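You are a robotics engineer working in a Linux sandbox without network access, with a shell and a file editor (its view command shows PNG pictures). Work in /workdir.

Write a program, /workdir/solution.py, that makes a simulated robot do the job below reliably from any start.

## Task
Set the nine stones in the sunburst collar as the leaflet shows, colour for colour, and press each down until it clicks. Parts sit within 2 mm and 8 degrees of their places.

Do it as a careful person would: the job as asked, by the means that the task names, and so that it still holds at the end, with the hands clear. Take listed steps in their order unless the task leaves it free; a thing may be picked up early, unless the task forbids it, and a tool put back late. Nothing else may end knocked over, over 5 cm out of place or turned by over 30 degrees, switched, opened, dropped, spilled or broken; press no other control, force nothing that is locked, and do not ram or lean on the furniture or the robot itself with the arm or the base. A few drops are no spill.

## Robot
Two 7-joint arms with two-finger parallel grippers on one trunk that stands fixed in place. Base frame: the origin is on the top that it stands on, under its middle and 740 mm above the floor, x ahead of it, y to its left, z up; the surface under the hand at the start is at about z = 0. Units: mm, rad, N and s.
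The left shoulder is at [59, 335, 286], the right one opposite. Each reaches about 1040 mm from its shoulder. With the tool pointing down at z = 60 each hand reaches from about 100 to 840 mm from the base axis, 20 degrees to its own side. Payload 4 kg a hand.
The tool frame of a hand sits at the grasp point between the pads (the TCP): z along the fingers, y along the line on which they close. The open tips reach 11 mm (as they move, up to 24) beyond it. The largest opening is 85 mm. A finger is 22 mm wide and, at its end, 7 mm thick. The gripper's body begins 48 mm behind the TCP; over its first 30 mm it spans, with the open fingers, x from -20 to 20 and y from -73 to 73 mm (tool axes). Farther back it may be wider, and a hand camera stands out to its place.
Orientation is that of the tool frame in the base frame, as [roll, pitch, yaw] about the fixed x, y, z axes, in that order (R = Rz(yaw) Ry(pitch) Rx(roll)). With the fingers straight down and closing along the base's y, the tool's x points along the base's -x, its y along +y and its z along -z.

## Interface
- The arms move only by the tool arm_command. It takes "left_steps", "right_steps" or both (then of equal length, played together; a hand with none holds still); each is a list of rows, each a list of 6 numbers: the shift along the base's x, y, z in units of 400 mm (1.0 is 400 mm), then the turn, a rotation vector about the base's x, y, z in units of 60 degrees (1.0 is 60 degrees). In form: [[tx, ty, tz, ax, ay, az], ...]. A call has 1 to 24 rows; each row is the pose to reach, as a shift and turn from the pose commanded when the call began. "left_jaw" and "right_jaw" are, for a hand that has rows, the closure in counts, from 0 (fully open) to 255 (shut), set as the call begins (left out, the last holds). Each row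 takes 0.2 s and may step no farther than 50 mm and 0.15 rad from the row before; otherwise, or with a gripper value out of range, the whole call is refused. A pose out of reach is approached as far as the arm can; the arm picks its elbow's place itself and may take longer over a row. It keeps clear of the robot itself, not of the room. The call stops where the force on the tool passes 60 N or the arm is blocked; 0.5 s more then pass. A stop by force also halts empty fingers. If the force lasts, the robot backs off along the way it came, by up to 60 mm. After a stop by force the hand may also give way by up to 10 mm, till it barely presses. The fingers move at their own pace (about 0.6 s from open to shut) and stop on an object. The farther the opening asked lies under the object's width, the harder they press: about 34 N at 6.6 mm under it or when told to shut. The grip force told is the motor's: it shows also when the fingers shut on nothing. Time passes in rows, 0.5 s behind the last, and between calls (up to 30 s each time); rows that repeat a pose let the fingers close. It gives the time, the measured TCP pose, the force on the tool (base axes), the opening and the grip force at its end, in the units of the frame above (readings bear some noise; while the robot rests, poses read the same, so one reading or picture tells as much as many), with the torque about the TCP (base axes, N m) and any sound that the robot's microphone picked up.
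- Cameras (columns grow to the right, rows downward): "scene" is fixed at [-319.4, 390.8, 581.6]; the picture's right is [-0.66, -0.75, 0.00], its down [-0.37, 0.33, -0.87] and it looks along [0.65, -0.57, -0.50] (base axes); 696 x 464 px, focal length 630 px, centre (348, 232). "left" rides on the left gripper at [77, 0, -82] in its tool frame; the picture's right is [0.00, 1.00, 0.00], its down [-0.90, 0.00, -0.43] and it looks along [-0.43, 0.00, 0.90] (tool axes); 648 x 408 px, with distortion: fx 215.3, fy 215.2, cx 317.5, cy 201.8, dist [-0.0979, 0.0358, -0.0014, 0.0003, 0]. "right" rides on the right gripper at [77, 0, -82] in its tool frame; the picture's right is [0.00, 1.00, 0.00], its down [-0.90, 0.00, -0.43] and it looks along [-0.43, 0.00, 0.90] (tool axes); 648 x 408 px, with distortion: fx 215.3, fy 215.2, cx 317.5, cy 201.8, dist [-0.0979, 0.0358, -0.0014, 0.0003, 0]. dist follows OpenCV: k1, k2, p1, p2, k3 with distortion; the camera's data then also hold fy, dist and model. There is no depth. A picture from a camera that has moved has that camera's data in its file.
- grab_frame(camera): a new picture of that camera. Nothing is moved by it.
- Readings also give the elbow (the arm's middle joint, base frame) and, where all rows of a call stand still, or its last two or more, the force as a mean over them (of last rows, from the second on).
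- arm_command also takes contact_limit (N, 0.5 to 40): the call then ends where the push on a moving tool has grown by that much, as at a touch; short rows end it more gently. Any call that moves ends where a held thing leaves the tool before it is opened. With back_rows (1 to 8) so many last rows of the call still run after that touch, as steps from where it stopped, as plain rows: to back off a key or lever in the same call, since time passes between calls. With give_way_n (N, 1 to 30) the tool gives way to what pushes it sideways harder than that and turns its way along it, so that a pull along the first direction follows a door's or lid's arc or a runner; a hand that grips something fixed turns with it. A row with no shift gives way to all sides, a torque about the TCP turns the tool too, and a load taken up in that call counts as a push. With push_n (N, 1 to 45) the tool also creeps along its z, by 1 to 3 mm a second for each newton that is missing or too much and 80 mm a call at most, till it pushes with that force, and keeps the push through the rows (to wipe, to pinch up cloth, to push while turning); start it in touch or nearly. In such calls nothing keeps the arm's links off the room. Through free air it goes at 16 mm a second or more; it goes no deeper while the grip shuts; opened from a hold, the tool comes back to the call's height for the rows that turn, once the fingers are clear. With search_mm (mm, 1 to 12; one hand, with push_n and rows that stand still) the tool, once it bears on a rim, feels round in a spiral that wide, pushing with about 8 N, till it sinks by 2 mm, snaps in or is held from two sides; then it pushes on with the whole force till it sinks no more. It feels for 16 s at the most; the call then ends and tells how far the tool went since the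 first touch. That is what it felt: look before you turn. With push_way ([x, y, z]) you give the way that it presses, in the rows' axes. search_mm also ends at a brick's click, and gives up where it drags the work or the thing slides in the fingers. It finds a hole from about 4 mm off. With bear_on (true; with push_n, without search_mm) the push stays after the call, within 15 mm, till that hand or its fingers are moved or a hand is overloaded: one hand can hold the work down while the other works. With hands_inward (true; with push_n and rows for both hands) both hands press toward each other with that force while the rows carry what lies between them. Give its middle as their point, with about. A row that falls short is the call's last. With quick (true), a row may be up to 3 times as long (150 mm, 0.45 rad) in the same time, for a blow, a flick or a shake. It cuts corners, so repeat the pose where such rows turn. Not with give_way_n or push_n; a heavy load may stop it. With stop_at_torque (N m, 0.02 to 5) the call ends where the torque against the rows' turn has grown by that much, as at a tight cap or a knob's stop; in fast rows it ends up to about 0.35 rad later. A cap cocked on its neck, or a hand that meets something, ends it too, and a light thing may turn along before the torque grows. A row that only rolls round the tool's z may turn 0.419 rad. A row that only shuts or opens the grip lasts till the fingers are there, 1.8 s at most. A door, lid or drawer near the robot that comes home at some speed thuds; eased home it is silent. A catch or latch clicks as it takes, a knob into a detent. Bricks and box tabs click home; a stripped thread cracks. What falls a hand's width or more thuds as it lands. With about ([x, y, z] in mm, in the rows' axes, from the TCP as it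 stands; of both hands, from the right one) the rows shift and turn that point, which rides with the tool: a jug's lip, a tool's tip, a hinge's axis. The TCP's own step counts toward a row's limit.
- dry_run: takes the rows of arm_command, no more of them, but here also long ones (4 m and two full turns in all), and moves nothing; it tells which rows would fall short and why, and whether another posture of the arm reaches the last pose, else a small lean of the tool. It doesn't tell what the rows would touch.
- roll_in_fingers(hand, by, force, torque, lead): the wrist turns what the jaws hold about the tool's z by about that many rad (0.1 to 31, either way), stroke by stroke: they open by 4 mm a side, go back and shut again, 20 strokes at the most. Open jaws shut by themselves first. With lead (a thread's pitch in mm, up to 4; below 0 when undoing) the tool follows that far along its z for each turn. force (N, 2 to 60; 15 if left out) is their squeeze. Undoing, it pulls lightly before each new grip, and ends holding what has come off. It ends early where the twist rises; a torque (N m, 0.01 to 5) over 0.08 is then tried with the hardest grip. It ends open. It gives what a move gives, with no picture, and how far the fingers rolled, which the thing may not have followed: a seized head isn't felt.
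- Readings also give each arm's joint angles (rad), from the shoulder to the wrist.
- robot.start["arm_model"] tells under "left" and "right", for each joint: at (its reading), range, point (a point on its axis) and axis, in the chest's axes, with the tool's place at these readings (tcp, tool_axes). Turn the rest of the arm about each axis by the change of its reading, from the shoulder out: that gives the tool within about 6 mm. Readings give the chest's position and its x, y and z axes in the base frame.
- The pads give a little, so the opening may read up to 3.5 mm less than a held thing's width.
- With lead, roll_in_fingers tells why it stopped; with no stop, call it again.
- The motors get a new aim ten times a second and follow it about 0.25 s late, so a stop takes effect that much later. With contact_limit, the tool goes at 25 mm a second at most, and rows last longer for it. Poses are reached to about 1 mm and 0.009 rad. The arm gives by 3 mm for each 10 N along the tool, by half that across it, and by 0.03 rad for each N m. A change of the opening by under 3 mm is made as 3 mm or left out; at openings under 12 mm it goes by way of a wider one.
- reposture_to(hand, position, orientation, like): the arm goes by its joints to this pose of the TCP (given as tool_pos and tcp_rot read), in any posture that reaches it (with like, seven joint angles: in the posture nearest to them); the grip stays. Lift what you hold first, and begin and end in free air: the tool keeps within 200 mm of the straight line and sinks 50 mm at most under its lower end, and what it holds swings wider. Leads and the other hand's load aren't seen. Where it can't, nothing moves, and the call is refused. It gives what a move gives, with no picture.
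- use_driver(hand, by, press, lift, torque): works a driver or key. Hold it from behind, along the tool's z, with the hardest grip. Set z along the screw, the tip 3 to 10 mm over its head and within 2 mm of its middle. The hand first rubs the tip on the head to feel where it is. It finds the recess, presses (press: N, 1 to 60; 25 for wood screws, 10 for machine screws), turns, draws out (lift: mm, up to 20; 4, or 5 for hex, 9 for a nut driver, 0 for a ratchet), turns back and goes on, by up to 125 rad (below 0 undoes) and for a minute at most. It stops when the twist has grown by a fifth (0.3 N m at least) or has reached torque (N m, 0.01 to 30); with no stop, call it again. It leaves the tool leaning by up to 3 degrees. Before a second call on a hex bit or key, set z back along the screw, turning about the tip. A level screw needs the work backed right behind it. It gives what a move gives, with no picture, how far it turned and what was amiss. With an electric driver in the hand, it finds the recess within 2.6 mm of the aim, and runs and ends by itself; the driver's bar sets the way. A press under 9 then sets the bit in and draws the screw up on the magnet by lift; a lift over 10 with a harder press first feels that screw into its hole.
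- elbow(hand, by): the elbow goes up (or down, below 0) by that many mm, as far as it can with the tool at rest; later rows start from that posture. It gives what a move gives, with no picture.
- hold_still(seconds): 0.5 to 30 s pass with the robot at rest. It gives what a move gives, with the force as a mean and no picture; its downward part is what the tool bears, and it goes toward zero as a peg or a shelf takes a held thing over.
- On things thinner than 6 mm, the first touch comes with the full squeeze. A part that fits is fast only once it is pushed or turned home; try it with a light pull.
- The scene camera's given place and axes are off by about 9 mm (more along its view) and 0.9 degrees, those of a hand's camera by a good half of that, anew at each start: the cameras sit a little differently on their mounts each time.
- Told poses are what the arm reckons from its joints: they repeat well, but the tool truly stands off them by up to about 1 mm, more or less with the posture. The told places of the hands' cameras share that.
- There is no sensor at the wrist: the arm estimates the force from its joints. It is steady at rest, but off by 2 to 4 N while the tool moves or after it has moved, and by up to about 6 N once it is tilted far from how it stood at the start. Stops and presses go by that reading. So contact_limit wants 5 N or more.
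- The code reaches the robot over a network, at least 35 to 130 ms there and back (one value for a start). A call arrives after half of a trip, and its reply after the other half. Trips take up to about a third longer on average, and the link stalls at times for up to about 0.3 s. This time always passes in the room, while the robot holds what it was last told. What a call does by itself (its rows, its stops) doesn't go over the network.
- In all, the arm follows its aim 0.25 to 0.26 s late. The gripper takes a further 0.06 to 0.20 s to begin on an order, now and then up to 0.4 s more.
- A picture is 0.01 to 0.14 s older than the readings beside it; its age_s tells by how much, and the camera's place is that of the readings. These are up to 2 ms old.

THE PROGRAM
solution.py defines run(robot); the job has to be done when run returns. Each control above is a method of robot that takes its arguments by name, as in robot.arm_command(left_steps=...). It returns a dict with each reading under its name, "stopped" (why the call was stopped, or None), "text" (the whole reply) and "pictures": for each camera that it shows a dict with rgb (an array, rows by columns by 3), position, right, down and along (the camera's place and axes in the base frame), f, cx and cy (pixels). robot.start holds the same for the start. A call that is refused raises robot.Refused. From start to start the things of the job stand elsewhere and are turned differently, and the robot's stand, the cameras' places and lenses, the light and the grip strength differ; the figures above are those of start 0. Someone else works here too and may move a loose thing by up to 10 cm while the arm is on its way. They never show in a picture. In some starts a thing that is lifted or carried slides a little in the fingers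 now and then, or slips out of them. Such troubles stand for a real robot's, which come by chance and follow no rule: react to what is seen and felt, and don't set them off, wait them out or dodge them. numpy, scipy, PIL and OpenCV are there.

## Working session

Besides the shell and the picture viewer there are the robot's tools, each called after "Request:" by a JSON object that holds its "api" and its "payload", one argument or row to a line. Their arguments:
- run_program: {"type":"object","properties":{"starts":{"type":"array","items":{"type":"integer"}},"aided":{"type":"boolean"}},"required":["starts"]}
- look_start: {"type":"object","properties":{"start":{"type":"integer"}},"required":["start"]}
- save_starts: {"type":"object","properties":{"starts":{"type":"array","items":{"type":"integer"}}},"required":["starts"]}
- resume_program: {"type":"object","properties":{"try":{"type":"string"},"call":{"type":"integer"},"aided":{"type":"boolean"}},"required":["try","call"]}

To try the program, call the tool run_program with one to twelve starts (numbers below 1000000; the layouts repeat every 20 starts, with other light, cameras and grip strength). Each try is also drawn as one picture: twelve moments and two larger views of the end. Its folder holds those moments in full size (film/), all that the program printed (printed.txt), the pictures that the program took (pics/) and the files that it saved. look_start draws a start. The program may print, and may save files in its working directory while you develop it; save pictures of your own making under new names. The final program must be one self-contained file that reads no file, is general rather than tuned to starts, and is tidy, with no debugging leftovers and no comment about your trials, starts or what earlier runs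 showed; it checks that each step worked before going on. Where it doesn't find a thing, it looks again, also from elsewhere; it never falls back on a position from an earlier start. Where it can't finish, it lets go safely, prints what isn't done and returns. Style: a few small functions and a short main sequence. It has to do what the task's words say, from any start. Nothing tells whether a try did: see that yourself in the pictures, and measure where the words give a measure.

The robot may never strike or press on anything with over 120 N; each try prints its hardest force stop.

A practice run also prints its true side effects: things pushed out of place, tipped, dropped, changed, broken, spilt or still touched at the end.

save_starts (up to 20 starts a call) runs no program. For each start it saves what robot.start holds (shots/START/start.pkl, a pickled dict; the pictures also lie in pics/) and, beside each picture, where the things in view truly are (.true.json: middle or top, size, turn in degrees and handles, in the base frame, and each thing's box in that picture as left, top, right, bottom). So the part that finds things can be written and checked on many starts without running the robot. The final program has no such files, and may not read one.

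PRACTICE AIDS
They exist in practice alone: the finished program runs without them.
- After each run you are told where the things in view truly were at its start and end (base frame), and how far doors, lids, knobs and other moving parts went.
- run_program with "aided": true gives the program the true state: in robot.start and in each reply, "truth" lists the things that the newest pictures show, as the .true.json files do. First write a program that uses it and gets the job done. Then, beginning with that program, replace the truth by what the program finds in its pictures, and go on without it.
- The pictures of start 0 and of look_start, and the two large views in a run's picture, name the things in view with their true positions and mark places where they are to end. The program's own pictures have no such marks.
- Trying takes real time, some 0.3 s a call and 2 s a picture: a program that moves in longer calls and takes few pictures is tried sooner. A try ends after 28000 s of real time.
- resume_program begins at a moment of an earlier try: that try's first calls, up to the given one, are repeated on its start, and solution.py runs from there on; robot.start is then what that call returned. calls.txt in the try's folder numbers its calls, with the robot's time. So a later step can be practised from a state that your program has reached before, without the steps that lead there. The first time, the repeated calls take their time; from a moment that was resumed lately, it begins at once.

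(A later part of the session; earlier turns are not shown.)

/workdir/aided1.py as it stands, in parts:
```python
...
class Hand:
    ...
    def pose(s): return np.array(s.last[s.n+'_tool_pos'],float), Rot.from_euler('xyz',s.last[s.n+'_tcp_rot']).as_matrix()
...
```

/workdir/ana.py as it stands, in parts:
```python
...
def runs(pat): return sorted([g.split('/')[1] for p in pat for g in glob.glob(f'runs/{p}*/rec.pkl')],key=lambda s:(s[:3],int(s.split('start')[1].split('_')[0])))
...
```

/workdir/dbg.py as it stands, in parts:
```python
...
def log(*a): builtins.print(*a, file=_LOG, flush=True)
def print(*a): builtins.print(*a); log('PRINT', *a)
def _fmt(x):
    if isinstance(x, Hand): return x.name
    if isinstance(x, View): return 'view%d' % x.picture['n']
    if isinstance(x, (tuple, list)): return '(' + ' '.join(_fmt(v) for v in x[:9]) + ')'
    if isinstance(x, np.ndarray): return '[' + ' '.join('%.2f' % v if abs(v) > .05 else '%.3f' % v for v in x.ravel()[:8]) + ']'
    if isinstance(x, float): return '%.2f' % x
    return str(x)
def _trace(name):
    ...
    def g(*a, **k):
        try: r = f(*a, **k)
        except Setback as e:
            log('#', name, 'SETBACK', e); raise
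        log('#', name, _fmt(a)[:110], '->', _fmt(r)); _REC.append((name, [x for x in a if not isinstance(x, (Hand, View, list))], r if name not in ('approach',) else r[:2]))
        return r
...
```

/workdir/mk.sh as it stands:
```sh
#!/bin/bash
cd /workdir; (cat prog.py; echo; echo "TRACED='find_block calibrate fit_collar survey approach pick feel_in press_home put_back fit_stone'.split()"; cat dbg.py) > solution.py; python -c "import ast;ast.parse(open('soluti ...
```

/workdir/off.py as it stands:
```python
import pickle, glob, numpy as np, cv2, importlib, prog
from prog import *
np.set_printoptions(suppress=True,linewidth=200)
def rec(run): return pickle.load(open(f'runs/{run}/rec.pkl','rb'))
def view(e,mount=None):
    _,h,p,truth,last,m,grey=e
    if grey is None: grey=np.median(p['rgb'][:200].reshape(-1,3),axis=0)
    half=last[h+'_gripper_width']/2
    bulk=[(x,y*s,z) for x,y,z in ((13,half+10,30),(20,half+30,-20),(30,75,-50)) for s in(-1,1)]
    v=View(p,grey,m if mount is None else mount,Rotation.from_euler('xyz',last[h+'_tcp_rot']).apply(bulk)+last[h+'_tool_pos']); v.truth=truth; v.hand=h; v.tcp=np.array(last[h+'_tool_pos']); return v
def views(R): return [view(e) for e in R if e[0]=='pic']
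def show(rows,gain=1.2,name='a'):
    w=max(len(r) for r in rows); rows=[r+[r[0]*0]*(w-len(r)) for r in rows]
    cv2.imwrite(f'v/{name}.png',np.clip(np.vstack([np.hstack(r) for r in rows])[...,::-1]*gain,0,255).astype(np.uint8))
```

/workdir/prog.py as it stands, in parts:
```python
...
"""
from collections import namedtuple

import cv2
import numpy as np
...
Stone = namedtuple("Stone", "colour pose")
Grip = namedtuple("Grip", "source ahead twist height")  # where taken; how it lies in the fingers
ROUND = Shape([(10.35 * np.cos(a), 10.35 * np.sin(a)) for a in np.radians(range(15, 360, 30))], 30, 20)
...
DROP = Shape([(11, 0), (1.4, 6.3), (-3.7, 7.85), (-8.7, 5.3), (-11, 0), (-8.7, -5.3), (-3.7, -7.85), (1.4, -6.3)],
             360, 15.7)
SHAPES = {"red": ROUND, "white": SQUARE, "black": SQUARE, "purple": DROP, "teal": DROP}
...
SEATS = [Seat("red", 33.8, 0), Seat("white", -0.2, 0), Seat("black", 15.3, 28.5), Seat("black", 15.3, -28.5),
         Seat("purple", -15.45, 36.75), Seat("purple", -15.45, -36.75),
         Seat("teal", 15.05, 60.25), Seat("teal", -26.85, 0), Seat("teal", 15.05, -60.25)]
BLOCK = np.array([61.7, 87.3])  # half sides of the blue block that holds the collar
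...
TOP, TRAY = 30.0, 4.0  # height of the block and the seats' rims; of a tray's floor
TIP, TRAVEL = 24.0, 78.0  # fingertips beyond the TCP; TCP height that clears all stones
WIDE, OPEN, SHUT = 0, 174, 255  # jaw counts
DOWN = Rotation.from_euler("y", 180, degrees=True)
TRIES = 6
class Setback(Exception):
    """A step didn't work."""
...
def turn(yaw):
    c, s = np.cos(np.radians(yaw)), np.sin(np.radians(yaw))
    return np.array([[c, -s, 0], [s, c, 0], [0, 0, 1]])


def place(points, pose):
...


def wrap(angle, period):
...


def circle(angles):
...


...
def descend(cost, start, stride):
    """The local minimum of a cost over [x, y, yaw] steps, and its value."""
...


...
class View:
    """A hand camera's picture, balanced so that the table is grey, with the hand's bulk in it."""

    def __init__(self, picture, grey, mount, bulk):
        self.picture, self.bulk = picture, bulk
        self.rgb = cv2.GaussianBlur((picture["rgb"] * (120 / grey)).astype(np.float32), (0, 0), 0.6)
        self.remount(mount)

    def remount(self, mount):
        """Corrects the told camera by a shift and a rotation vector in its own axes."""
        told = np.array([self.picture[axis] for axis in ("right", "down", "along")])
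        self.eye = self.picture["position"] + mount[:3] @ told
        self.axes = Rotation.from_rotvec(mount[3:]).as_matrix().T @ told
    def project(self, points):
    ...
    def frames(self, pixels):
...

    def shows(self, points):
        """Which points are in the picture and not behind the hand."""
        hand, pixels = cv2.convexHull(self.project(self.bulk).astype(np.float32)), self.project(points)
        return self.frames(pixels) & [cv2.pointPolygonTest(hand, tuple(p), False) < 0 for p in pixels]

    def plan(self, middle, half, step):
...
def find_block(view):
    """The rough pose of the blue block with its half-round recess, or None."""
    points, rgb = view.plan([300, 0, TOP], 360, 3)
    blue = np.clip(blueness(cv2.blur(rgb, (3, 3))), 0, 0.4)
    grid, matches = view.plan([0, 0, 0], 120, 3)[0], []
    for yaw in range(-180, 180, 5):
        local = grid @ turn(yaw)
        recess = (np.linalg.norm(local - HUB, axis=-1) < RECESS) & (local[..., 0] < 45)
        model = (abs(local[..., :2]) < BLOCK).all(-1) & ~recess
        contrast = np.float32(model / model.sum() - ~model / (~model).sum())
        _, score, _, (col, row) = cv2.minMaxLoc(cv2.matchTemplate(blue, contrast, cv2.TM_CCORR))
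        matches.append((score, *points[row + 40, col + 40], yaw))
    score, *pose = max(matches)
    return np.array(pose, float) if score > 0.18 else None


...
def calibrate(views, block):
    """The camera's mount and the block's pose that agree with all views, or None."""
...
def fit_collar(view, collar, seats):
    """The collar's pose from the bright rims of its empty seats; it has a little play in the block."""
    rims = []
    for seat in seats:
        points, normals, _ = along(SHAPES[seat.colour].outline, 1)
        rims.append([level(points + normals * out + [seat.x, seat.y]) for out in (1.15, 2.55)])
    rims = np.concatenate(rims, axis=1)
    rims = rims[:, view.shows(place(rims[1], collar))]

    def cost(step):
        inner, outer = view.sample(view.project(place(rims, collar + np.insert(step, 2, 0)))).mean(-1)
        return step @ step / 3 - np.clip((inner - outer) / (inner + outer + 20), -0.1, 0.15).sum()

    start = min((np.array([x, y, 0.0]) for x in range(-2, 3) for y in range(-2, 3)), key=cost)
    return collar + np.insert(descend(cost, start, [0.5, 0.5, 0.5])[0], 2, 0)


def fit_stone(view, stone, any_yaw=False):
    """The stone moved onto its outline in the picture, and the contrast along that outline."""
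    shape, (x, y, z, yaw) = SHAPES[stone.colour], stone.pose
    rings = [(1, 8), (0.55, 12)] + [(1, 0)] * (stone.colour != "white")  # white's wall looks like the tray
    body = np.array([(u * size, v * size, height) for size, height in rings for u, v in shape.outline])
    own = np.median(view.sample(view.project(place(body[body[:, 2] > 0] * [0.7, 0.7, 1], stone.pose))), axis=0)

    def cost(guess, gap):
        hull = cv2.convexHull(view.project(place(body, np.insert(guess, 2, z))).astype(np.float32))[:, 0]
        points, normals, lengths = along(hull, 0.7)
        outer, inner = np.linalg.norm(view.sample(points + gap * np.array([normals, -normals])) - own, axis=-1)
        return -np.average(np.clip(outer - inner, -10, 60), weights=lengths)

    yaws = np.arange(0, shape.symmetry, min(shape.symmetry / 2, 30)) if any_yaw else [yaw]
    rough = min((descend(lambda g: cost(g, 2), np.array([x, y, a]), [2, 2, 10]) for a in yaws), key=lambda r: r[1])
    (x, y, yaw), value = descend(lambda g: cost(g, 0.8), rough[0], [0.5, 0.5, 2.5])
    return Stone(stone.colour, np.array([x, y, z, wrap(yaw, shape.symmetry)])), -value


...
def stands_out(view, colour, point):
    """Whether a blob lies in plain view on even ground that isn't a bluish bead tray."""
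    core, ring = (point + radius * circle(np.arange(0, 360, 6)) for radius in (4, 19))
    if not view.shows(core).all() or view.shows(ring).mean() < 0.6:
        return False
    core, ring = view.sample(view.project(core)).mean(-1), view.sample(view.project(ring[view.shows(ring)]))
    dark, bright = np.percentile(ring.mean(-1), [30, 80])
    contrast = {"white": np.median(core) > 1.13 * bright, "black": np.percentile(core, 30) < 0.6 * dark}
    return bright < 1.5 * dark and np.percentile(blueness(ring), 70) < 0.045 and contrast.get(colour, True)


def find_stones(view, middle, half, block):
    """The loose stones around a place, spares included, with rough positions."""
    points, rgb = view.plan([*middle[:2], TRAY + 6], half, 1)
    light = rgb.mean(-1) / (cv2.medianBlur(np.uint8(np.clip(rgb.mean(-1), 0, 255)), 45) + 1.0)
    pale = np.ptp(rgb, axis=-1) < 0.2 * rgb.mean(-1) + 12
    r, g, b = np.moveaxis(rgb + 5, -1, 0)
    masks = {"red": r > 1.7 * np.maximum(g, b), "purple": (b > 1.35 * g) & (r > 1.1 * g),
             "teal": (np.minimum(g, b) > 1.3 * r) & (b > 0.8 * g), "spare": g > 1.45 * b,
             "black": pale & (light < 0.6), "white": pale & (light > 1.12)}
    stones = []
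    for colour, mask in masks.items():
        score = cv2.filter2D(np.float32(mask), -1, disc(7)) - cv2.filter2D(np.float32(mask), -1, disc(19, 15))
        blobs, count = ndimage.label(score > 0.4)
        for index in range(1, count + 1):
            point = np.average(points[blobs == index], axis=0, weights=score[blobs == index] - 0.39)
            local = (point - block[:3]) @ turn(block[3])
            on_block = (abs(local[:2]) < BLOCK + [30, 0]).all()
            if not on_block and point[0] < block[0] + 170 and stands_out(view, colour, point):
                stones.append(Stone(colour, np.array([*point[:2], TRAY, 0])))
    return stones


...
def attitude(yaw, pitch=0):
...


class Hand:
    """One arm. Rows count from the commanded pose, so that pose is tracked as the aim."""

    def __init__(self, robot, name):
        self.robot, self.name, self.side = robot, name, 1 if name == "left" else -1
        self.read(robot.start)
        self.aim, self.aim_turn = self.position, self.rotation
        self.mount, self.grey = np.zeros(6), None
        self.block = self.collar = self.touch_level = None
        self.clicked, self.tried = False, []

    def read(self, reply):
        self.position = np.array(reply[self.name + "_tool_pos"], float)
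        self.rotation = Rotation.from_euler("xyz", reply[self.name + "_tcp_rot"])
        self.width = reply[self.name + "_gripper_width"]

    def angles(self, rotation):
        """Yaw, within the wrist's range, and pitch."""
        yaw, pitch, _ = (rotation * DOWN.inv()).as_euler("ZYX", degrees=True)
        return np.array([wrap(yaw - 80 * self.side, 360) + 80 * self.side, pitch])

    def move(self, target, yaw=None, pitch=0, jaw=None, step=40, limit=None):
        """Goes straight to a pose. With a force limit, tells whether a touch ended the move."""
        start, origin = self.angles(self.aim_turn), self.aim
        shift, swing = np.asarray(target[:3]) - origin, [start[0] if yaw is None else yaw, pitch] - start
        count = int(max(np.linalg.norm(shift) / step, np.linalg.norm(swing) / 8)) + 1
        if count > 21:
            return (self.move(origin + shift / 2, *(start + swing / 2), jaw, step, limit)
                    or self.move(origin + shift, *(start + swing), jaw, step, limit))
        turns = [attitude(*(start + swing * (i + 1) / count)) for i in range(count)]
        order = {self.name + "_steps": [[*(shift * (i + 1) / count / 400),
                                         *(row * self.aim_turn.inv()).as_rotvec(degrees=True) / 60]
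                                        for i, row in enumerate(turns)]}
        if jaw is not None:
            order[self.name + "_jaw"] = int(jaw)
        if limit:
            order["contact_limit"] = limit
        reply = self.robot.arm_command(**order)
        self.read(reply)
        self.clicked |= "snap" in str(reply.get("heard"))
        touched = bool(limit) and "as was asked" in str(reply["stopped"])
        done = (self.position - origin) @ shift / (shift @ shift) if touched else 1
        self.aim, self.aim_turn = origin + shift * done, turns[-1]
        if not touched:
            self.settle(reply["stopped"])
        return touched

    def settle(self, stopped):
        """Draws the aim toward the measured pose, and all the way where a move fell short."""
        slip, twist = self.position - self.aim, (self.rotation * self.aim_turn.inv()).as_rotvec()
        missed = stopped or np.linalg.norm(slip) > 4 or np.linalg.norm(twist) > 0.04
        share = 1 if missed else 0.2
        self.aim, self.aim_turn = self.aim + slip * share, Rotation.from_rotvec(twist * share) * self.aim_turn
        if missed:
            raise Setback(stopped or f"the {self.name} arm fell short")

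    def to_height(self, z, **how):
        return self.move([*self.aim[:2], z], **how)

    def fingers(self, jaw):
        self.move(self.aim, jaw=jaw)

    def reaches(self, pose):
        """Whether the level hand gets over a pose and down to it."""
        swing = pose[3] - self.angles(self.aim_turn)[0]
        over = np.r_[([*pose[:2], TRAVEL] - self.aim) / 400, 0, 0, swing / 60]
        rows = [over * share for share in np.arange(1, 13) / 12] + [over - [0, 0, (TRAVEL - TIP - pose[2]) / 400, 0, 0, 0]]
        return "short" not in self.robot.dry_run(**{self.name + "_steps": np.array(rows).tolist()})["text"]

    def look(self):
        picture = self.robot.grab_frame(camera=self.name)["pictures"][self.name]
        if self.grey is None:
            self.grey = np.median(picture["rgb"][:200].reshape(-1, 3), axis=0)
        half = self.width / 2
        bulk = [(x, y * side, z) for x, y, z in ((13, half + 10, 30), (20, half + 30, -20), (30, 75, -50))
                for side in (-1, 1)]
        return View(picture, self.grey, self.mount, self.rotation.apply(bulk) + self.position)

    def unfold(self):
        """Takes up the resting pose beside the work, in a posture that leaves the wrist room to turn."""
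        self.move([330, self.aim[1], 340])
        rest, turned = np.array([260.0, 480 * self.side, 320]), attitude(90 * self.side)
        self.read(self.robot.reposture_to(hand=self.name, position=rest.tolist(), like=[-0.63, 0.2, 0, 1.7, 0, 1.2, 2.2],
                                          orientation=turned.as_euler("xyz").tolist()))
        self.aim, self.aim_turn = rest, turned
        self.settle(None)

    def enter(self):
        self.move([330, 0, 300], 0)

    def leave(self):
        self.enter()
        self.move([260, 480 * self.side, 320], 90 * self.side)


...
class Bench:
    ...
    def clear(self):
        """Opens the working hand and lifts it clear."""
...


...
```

```bash
cd /workdir; cp prog.py prog_v1.py; python - <<'E'
s=open('prog.py').read()
def rep(a,b,n=1):
    global s
    assert s.count(a)>=1,a
    s=s.replace(a,b)
rep('from collections import namedtuple\n','from collections import namedtuple\nfrom contextlib import suppress\n')
rep('''with the hand's bulk in it."""

    def __init__(self, picture, grey, mount, bulk):
        self.picture, self.bulk = picture, bulk''','''with the fingers' bulk in it."""

    def __init__(self, picture, grey, mount, fingers):
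        self.picture, self.fingers = picture, fingers''')
rep('''        hand, pixels = cv2.convexHull(self.project(self.bulk).astype(np.float32)), self.project(points)
        return self.frames(pixels) & [cv2.pointPolygonTest(hand, tuple(p), False) < 0 for p in pixels]
''','''        pixels = self.project(points)
        hulls = [cv2.convexHull(self.project(finger).astype(np.float32)) for finger in self.fingers]
        return self.frames(pixels) & [all(cv2.pointPolygonTest(hull, tuple(p), False) < 0 for hull in hulls)
                                      for p in pixels]
''')
rep('score > 0.18','score > 0.14')
rep('''    return collar + np.insert(descend(cost, start, [0.5, 0.5, 0.5])[0], 2, 0)
''','''    trust = len(seats) / (len(SEATS) + 3)
    return collar + trust * np.insert(descend(cost, start, [0.5, 0.5, 0.5])[0], 2, 0)
''')
rep('''    rough = min((descend(lambda g: cost(g, 2), np.array([x, y, a]), [2, 2, 10]) for a in yaws), key=lambda r: r[1])
    (x, y, yaw), value = descend(lambda g: cost(g, 0.8), rough[0], [0.5, 0.5, 2.5])
''','''    fits = [descend(lambda g: cost(g, 2) + np.hypot(g[0] - x, g[1] - y) ** 2 / 6, np.array([x, y, a]), [2, 2, 10])
            for a in yaws]
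    (x, y, yaw), value = descend(lambda g: cost(g, 0.8), min(fits, key=lambda fit: fit[1])[0], [0.5, 0.5, 2.5])
''')
rep('view.shows(ring).mean() < 0.6','view.shows(ring).mean() < 0.5')
rep('''            on_block = (abs(local[:2]) < BLOCK + [30, 0]).all()
            if not on_block and point[0] < block[0] + 170 and stands_out(view, colour, point):
''','''            on_block = (abs(local[:2]) < BLOCK).all() or (abs(local[:2]) < [BLOCK[0] + 25, 14]).all()
            known = any(np.linalg.norm((stone.pose[:3] - point)[:2]) < 13 for stone in stones)
            if not (on_block or known) and point[0] < block[0] + 170 and stands_out(view, colour, point):
''')
a=s.index('class Hand:')
s=s[:a]+'''class Hand:
    """One arm. Rows count from the commanded pose, so that pose is tracked as the aim."""

    def __init__(self, robot, name):
        self.robot, self.name, self.side = robot, name, 1 if name == "left" else -1
        self.read(robot.start)
        self.aim, self.aim_turn = self.position, self.rotation
        self.mount, self.grey = np.zeros(6), None
        self.block = self.collar = self.touch_level = self.grip = None
        self.clicked, self.tried = False, []

    def read(self, reply):
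        self.position = np.array(reply[self.name + "_tool_pos"], float)
        self.rotation = Rotation.from_euler("xyz", reply[self.name + "_tcp_rot"])
        self.width = reply[self.name + "_gripper_width"]

    def angles(self, rotation):
        """Yaw, within the wrist's range, and pitch."""
        yaw, pitch, _ = (rotation * DOWN.inv()).as_euler("ZYX", degrees=True)
        return np.array([wrap(yaw - 80 * self.side, 360) + 80 * self.side, pitch])

    def move(self, target, yaw=None, pitch=0, jaw=None, step=40, limit=None):
        """Goes straight to a pose. With a force limit, tells whether a touch ended the move."""
        start, origin = self.angles(self.aim_turn), self.aim
        shift, swing = np.asarray(target[:3]) - origin, [start[0] if yaw is None else yaw, pitch] - start
        count = int(max(np.linalg.norm(shift) / step, np.linalg.norm(swing) / 8)) + 1
        if count > 24:
            return (self.move(origin + shift / 2, *(start + swing / 2), jaw, step, limit)
                    or self.move(origin + shift, *(start + swing), jaw, step, limit))
        turns = [attitude(*(start + swing * (i + 1) / count)) for i in range(count)]
        order = {self.name + "_steps": [[*(shift * (i + 1) / count / 400),
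                                         *(row * self.aim_turn.inv()).as_rotvec(degrees=True) / 60]
                                        for i, row in enumerate(turns)]}
        if jaw is not None:
            order[self.name + "_jaw"] = int(jaw)
        if limit:
            order["contact_limit"] = limit
        reply = self.robot.arm_command(**order)
        self.read(reply)
        self.clicked |= "snap" in str(reply.get("heard"))
        touched = bool(limit) and "as was asked" in str(reply["stopped"])
        done = (self.position - origin) @ shift / (shift @ shift) if touched else 1
        self.aim, self.aim_turn = origin + shift * done, turns[-1]
        if not touched:
            self.settle(reply, 0 if limit else 0.2)
        return touched

    def settle(self, reply, share):
        """Draws the aim toward the measured pose, and all the way where a move ended short."""
        slip, twist = self.position - self.aim, (self.rotation * self.aim_turn.inv()).as_rotvec()
        short = reply["stopped"] or "out of reach" in reply["text"]
        share = 1 if short else share
        self.aim, self.aim_turn = self.aim + slip * share, Rotation.from_rotvec(twist * share) * self.aim_turn
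        if reply["stopped"] or (short and np.linalg.norm(slip) > 15):
            raise Setback(reply["stopped"] or f"the {self.name} arm fell short")

    def to_height(self, z, **how):
        return self.move([*self.aim[:2], z], **how)

    def fingers(self, jaw):
        self.move(self.aim, jaw=jaw)

    def reaches(self, pose):
        """Whether the level hand gets over a pose and down to it."""
        swing = pose[3] - self.angles(self.aim_turn)[0]
        over = np.r_[([*pose[:2], TRAVEL] - self.aim) / 400, 0, 0, swing / 60]
        down = over - [0, 0, (TRAVEL - TIP - pose[2]) / 400, 0, 0, 0]
        rows = np.vstack([np.linspace(over / 12, over, 12), down])
        return "short" not in self.robot.dry_run(**{self.name + "_steps": rows.tolist()})["text"]

    def look(self):
        picture = self.robot.grab_frame(camera=self.name)["pictures"][self.name]
        if self.grey is None:
            self.grey = np.median(picture["rgb"][:200].reshape(-1, 3), axis=0)
        half = self.width / 2
        finger = np.array([(13, 0 if self.grip else half - 1.5, 26), (13, half + 9, 26), (20, half + 30, -20),
                           (30, 75, -50), (30, 0, -50)])
        fingers = [self.rotation.apply(finger * [1, side, 1]) + self.position for side in (-1, 1)]
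        return View(picture, self.grey, self.mount, fingers)

    def unfold(self):
        """Takes up the resting pose beside the work, in a posture that leaves the wrist room to turn."""
        self.move([330, self.aim[1], 340])
        rest, turned = np.array([260.0, 480 * self.side, 320]), attitude(90 * self.side)
        reply = self.robot.reposture_to(hand=self.name, position=rest.tolist(), like=[-0.63, 0.2, 0, 1.7, 0, 1.2, 2.2],
                                        orientation=turned.as_euler("xyz").tolist())
        self.read(reply)
        self.aim, self.aim_turn = rest, turned
        self.settle(reply, 0.2)

    def enter(self):
        self.move([330, 0, 300], 0)

    def leave(self):
        self.enter()
        self.move([260, 480 * self.side, 320], 90 * self.side)


# ---------------------------------------------------------------- the steps

def measure_block(hand):
    """Finds the block, calibrates the hand's camera on it and feels the height of its top."""
    for x, y, z in ((300, 0, 180), (330, 60, 220), (260, -60, 220), (300, 0, 260)):
        hand.mount = np.zeros(6)
        hand.move([x, y, z], 0, 20, jaw=WIDE)
        block = find_block(hand.look())
        if block is None:
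            continue
        views = []
        for yaw, pitch, height in ((160, 0, 90), (80, 0, 90), (0, 22, 110), (0, 0, 100)):
            hand.move([*block[:2], height], yaw * hand.side, pitch)
            views.append(hand.look())
        fit = calibrate(views, block)
        if fit:
            hand.mount, hand.block = fit
            hand.collar = hand.block.copy()
            hand.move(place([BLOCK[0] - 3, 0, TIP + 10], hand.block), hand.block[3], jaw=OPEN)
            touched = hand.to_height(TOP + TIP - 8, step=1, limit=7)
            hand.touch_level = hand.position[2]
            hand.to_height(TRAVEL)
            if touched and abs(hand.touch_level - TOP - TIP) < 5:
                return
    raise Setback("the collar wasn't found")


def survey(hand, ahead=80, aside=180):
    """The stones on the far side of the block, which is the side that this arm reaches best."""
    with suppress(Setback):  # as far as the arm gets will do
        hand.move(hand.block[:3] + [ahead, -aside * hand.side, 150], 0, 15, jaw=OPEN)
    view = hand.look()
    found = find_stones(view, hand.position - [80, 0, 0], 220, hand.block)
    return [fit_stone(view, stone, True)[0] if stone.colour in SHAPES else stone for stone in found]


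def plan_grip(hand, stone, stones):
    """The handiest reachable yaw at which the open fingers straddle only this stone, or None."""
    def cost(yaw):
        near = [abs((other.pose - stone.pose)[:3] @ turn(yaw)) for other in stones]
        crowded = sum(x < 21 and 4 < y < 31 for x, y, _ in near)
        repeats = sum(np.linalg.norm(tried - [*stone.pose[:3], yaw]) < 15 for tried in hand.tried)
        return abs(yaw) + 300 * crowded + 100 * repeats

    yaws = stone.pose[3] + np.arange(-360, 361, min(SHAPES[stone.colour].symmetry, 180))
    yaws = sorted(yaws[abs(yaws - 80 * hand.side) < 170], key=cost)
    return next((yaw for yaw in yaws if hand.reaches([*stone.pose[:3], yaw])), None)


def approach(hand, stone, yaw):
    """Hovers over the stone until a close look agrees with the hand's pose."""
    for _ in range(4):
        if yaw is None:
            raise Setback(f"the {stone.colour} stone is out of reach")
        hand.move([*stone.pose[:2], TRAVEL], yaw, jaw=OPEN)
        view, last = hand.look(), np.array([*stone.pose[:3], yaw])
        stones = find_stones(view, stone.pose, 130, hand.block)
        alike = [other for other in stones if other.colour == stone.colour]
        if not alike:
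            break
        nearest = min(alike, key=lambda other: np.linalg.norm((other.pose - last)[:2]))
        stone, contrast = fit_stone(view, nearest, True)
        yaw = plan_grip(hand, stone, [other for other in stones if other is not nearest])
        if yaw is not None and contrast > 10 and np.linalg.norm((stone.pose - last)[:2]) < 6 and abs(yaw - last[3]) < 40:
            return stone, yaw, view
    raise Setback(f"the {stone.colour} stone isn't where it was seen")


def square_up(hand, yaw):
    """Turns the jaws about the twelve-sided stone to where they close farthest, which is on two flats."""
    yaws, widths = yaw + np.array([0, 10, -10]), []
    for trial in yaws:
        hand.move(hand.aim, trial)
        hand.fingers(SHUT)
        widths.append(hand.width)
        hand.fingers(OPEN)
    narrowest = np.angle(-np.exp(12j * np.radians(yaws)) @ widths, deg=True) / 12
    hand.move(hand.aim, yaw + wrap(narrowest - yaw, ROUND.symmetry))


def check_hold(hand, colour):
    if abs(hand.width - SHAPES[colour].width) > 1.2:
        raise Setback(f"the {colour} stone isn't held squarely")


def pick(hand, stone, yaw):
    """Feels for the floor beside the stone, and grips it just high enough to clear a seat's rim."""
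    stone, yaw, view = approach(hand, stone, yaw)
    hand.tried.append(np.array([*stone.pose[:3], yaw]))
    hand.move([*stone.pose[:2], stone.pose[2] + TIP + 17], yaw)
    hand.to_height(stone.pose[2] + TIP - 12, step=1.5, limit=7)
    contact = hand.position[2]
    floor = TOP + contact - hand.touch_level
    if floor > stone.pose[2] + 3:
        raise Setback("something is under the fingers")
    stone, _ = fit_stone(view, Stone(stone.colour, np.array([*stone.pose[:2], floor, stone.pose[3]])))
    hand.to_height(contact + 4.6)
    again, contrast = fit_stone(hand.look(), stone)
    if contrast < 8 or np.linalg.norm((again.pose - stone.pose)[:2]) > 2:
        raise Setback(f"the {stone.colour} stone has moved")
    if SHAPES[stone.colour] is ROUND:
        square_up(hand, yaw)
    hand.fingers(SHUT)
    yaw = hand.angles(hand.rotation)[0]
    hand.grip = Grip(np.array([*hand.position, yaw]), ((stone.pose[:3] - hand.position) @ turn(yaw))[0],
                     stone.pose[3] - yaw, hand.position[2] - contact)
    hand.to_height(TRAVEL)
    check_hold(hand, stone.colour)


def feel_in(hand, seat, empty):
    """Lowers the held stone on its seat, and around it, until it sinks below the rim."""
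    grip, yaw = hand.grip, hand.collar[3]
    if SHAPES[seat.colour] is DROP:
        yaw += 180 * hand.side * (abs(wrap(grip.twist, 360)) > 90) - wrap(grip.twist, 180)
    hand.move(place([25, 0, TRAVEL - TOP], [*place([seat.x, seat.y, 0], hand.collar), yaw]), yaw)
    hand.collar = fit_collar(hand.look(), hand.collar, empty)
    middle = place([seat.x, seat.y, 0], hand.collar) - turn(yaw) @ [grip.ahead, 0, 0]
    rim = hand.touch_level + grip.height
    hand.move([*middle[:2], TRAVEL - 6])
    hand.clicked = False
    for offset in [np.zeros(3), *1.3 * circle([0, 180, 90, 270]), *2.2 * circle([45, 225, 135, 315])]:
        check_hold(hand, seat.colour)
        hand.move([*(middle + offset)[:2], rim + 3])
        hand.to_height(rim - 8, step=1, limit=7)
        if hand.clicked or hand.position[2] < rim - 1.7:
            return
        hand.to_height(rim + 3)
    raise Setback(f"the {seat.colour} stone doesn't find its seat")


def let_go(hand):
    hand.fingers(max(SHUT - 3 * (hand.width + 7), WIDE))
    hand.grip = None
    hand.to_height(TRAVEL)


def press_home(hand, seat):
    """Presses the stone until it clicks: first in the grip, then with the shut fingertips."""
    grip, seated = hand.grip, hand.position
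    if not hand.clicked:
        hand.to_height(hand.aim[2] - 22, step=1, limit=28)
    let_go(hand)
    for limit in (30, 40):
        if hand.clicked:
            return
        hand.move(place([seat.x, seat.y, TIP + 15], hand.collar), jaw=SHUT)
        hand.to_height(TOP + TIP - 20, step=1.5, limit=limit)
        proud = hand.position[2] - hand.touch_level > 9
        hand.to_height(TRAVEL)
    if proud and not hand.clicked:
        hand.move([*seated[:2], TRAVEL - 6], jaw=SHUT - 3 * (SHAPES[seat.colour].width + 7))
        hand.to_height(TOP + TIP - 8, step=1.5, limit=7)
        hand.to_height(hand.position[2] + 2)
        hand.fingers(SHUT)
        hand.grip = grip
        raise Setback(f"the {seat.colour} stone is stuck on the rim and is taken out again")


def put_back(hand):
    """Sets a held stone down where it was taken, and leaves the hand open and clear."""
    if hand.grip:
        hand.to_height(TRAVEL)
    if hand.grip and hand.width > 5:
        x, y, z, yaw = hand.grip.source
        hand.move([x, y, TRAVEL], yaw)
        hand.to_height(z + 14)
        hand.to_height(z - 8, step=1.5, limit=7)
    let_go(hand)


class Bench:
    """Both hands, of which one works at a time, and the stones that they have seen."""

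    def __init__(self, robot):
        self.hands, self.active = [Hand(robot, "left"), Hand(robot, "right")], None
        self.stones, self.empty = {}, list(SEATS)
        self.troubles = (Setback, robot.Refused)

    def use(self, hand):
        if hand is not self.active:
            if self.active:
                self.active.leave()
            self.active = hand
            hand.enter()
        return hand

    def prepare(self, hand):
        measure_block(self.use(hand))
        self.stones[hand] = survey(hand)

    def find(self, colour):
        """A stone of this colour and the hand that saw it; looks again, from several places, if none is known."""
        hands = sorted(self.hands, key=lambda hand: hand is not self.active)
        spots = [(80, 180), (20, 250), (40, 90)]
        for looker, spot in [(None, None)] + [(hand, spot) for spot in spots for hand in hands]:
            if looker:
                self.stones[looker] = survey(self.use(looker), *spot)
            for hand in hands:
                for index, stone in enumerate(self.stones[hand]):
                    if stone.colour == colour:
                        return hand, self.stones[hand].pop(index)
        raise Setback(f"no {colour} stone was found")

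    def fill(self, seat):
        finder, stone = self.find(seat.colour)
        for hand in sorted(self.hands, key=lambda hand: hand is not finder):
            yaw = plan_grip(self.use(hand), stone, self.stones[finder])
            if yaw is not None:
                break
        pick(hand, stone, yaw)
        feel_in(hand, seat, self.empty)
        press_home(hand, seat)
        self.empty.remove(seat)

    def attempt(self, step, subject):
        """Tries a step until it works, and frees the working hand after each setback."""
        for _ in range(TRIES):
            try:
                step(subject)
                return True
            except self.troubles as setback:
                print("Setback:", setback)
                if self.active:
                    with suppress(*self.troubles):
                        put_back(self.active)
        return False


def run(robot):
    bench = Bench(robot)
    if all(bench.attempt(step, hand) for step in (Hand.unfold, bench.prepare) for hand in bench.hands):
        for seat in SEATS:
            bench.attempt(bench.fill, seat)
        bench.attempt(Hand.enter, bench.active)
    for seat in bench.empty:
        print(f"Not done: the {seat.colour} stone at ({seat.x}, {seat.y}) of the collar.")
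'''
open('prog.py','w').write(s)

s=open('off.py').read()
a=s.index('    bulk=');b=s.index('v.truth=')
s=s[:a]+'''    f=np.array([(13,0 if half<11.5 else half-1.5,26),(13,half+9,26),(20,half+30,-20),(30,75,-50),(30,0,-50)])
    v=View(p,grey,m if mount is None else mount,[Rotation.from_euler('xyz',last[h+'_tcp_rot']).apply(f*[1,k,1])+last[h+'_tool_pos'] for k in(-1,1)]); '''+s[b:]
open('off.py','w').write(s)
s=open('dbg.py').read()
s=s.replace("        log('#', name, _fmt(a)[:110]","        if name == 'pick': r = a[0].grip\n        log('#', name, _fmt(a)[:110]").replace("r if name not in ('approach',) else r[:2]))","list(r) if name=='survey' else r if name not in ('approach',) else r[:2]))")
open('dbg.py','w').write(s)
E
cat > t11.py <<'E'
# evaluate find_stones on all recorded pictures against truth
from off import *
from ana import runs
import sys
for run in runs(sys.argv[1:]):
    R=rec(run); bl=[e[2][1] for e in R if e[0]=='calibrate' and e[2]]
    if not bl: continue
    for i,v in enumerate(views(R)):
        if not v.truth or np.all(np.abs(v.eye-v.picture['position'])<1e-6) or v.tcp[2]<60: continue
        T=[t for t in v.truth if 'stone' in t['name'] and t['centre'][2]<20]
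        far=v.tcp[2]>120
        if not far and abs(v.tcp[1]-bl[0][1])<95: continue
        F=find_stones(v,v.tcp-[80*far,0,0],220 if far else 130,bl[0]); out=[]
        for s in F:
            d=min([np.linalg.norm(np.array(t['centre'][:2])-s.pose[:2]) for t in T]+[99])
            if d>7: out.append('FALSE %s(%d,%d)%.0f'%(s.colour,*s.pose[:2],d))
        for t in T:
            c=np.array(t['centre'])
            if np.linalg.norm(c[:2]-v.tcp[:2])<(15 if not far else 999) and (not far or (c[1]-bl[0][1])*(v.tcp[1]-bl[0][1])>0) and min([np.linalg.norm(c[:2]-s.pose[:2]) for s in F]+[99])>7: out.append('MISS %s%s'%(t['name'][:2],c[:2]))
        if out: print(run,i,'far' if far else 'near',v.tcp.round(0),*out)
E
time python t11.py 012 013
```

```text
012_start3 5 far [ 412. -194.  170.] MISS st[ 355. -207.]
012_start3 16 far [412. 186. 170.] MISS st[307. 182.]
013_start1 5 far [ 360. -146.  169.] MISS st[ 191. -134.]
013_start1 11 far [360. 235. 170.] MISS st[226. 227.]
013_start1 15 near [169. 212.  78.] FALSE black(280,330)92
013_start1 16 far [360. 234. 169.] MISS st[226. 227.]
013_start1 17 near [169. 212.  78.] FALSE black(280,339)99
013_start1 18 far [360. 234. 169.] MISS st[226. 227.]
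013_start1 19 near [170. 212.  78.] FALSE black(285,330)95
013_start1 28 far [ 362. -145.  170.] MISS st[ 191. -134.]
013_start1 29 far [ 302. -215.  169.] FALSE white(259,-431)99
013_start1 30 far [321. -65. 170.] MISS st[ 191. -134.]
013_start1 31 far [360. 234. 170.] MISS st[226. 228.]
013_start1 32 far [360. 235. 169.] MISS st[226. 228.]
013_start1 33 far [360. 234. 170.] MISS st[226. 228.]
013_start1 34 far [360. 234. 170.] MISS st[226. 228.]
013_start1 35 far [360. 235. 170.] MISS st[226. 228.]
013_start1 36 near [230. 252.  77.] FALSE black(353,157)99
013_start1 40 far [ 361. -145.  171.] MISS st[ 191. -134.]
013_start1 42 far [ 362. -145.  170.] MISS st[ 191. -134.]
013_start1 44 far [ 361. -145.  171.] MISS st[ 191. -134.]
013_start1 46 far [ 361. -145.  170.] MISS st[ 191. -134.]
013_start1 48 far [ 361. -146.  171.] MISS st[ 191. -134.]
013_start1 51 near [ 148. -102.   79.] FALSE white(249,-195)73
013_start1 55 near [180. 263.  78.] FALSE black(283,392)99
013_start4 5 far [ 361. -244.  170.] MISS st[ 245. -245.]
013_start4 11 far [362. 136. 170.] MISS st[275. 152.]
013_start4 18 near [ 196. -274.   77.] FALSE white(316,-274)22
013_start5 5 far [ 412. -194.  169.] MISS st[ 361. -179.]
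013_start5 16 far [412. 184. 169.] MISS st[230. 185.]
013_start5 21 near [184. 151.  78.] FALSE white(291,243)73
013_start5 31 near [ 364. -203.   78.] FALSE black(355,-158)7 FALSE black(475,-331)99
013_start5 44 far [ 412. -195.  170.] MISS st[ 361. -180.]
013_start5 45 far [ 351. -263.  170.] FALSE white(313,-480)99 MISS st[ 361. -180.]
013_start5 46 far [ 372. -114.  170.] MISS sp[ 413. -151.] MISS st[ 361. -180.]
013_start5 47 far [412. 185. 170.] MISS st[230. 185.]
013_start9 5 far [ 361. -244.  170.] MISS st[ 200. -221.]
013_start9 11 far [362. 136. 170.] MISS st[260. 167.]
013_start9 12 near [295. 123.  78.] FALSE red(301,149)8
013_start9 13 far [362. 135. 170.] MISS st[260. 167.]
013_start9 34 near [229. 212.  77.] FALSE white(213,239)32
013_start10 5 far [ 411. -145.  169.] MISS st[ 323. -142.]
013_start12 5 far [ 311. -246.  170.] MISS st[ 242. -251.]
013_start12 11 far [311. 134. 170.] MISS st[157. 142.]
013_start12 16 far [312. 135. 170.] MISS st[157. 142.]
013_start12 18 far [311. 135. 170.] MISS st[157. 142.]
real	0m13.491s
user	0m13.244s
sys	0m0.364s
```

```bash
cd /workdir; sed -i "s/if 'stone' in t\['name'\] and/if t['name'].endswith('stone') and/" t11.py; ./mk.sh
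```

```text
(no output)
```

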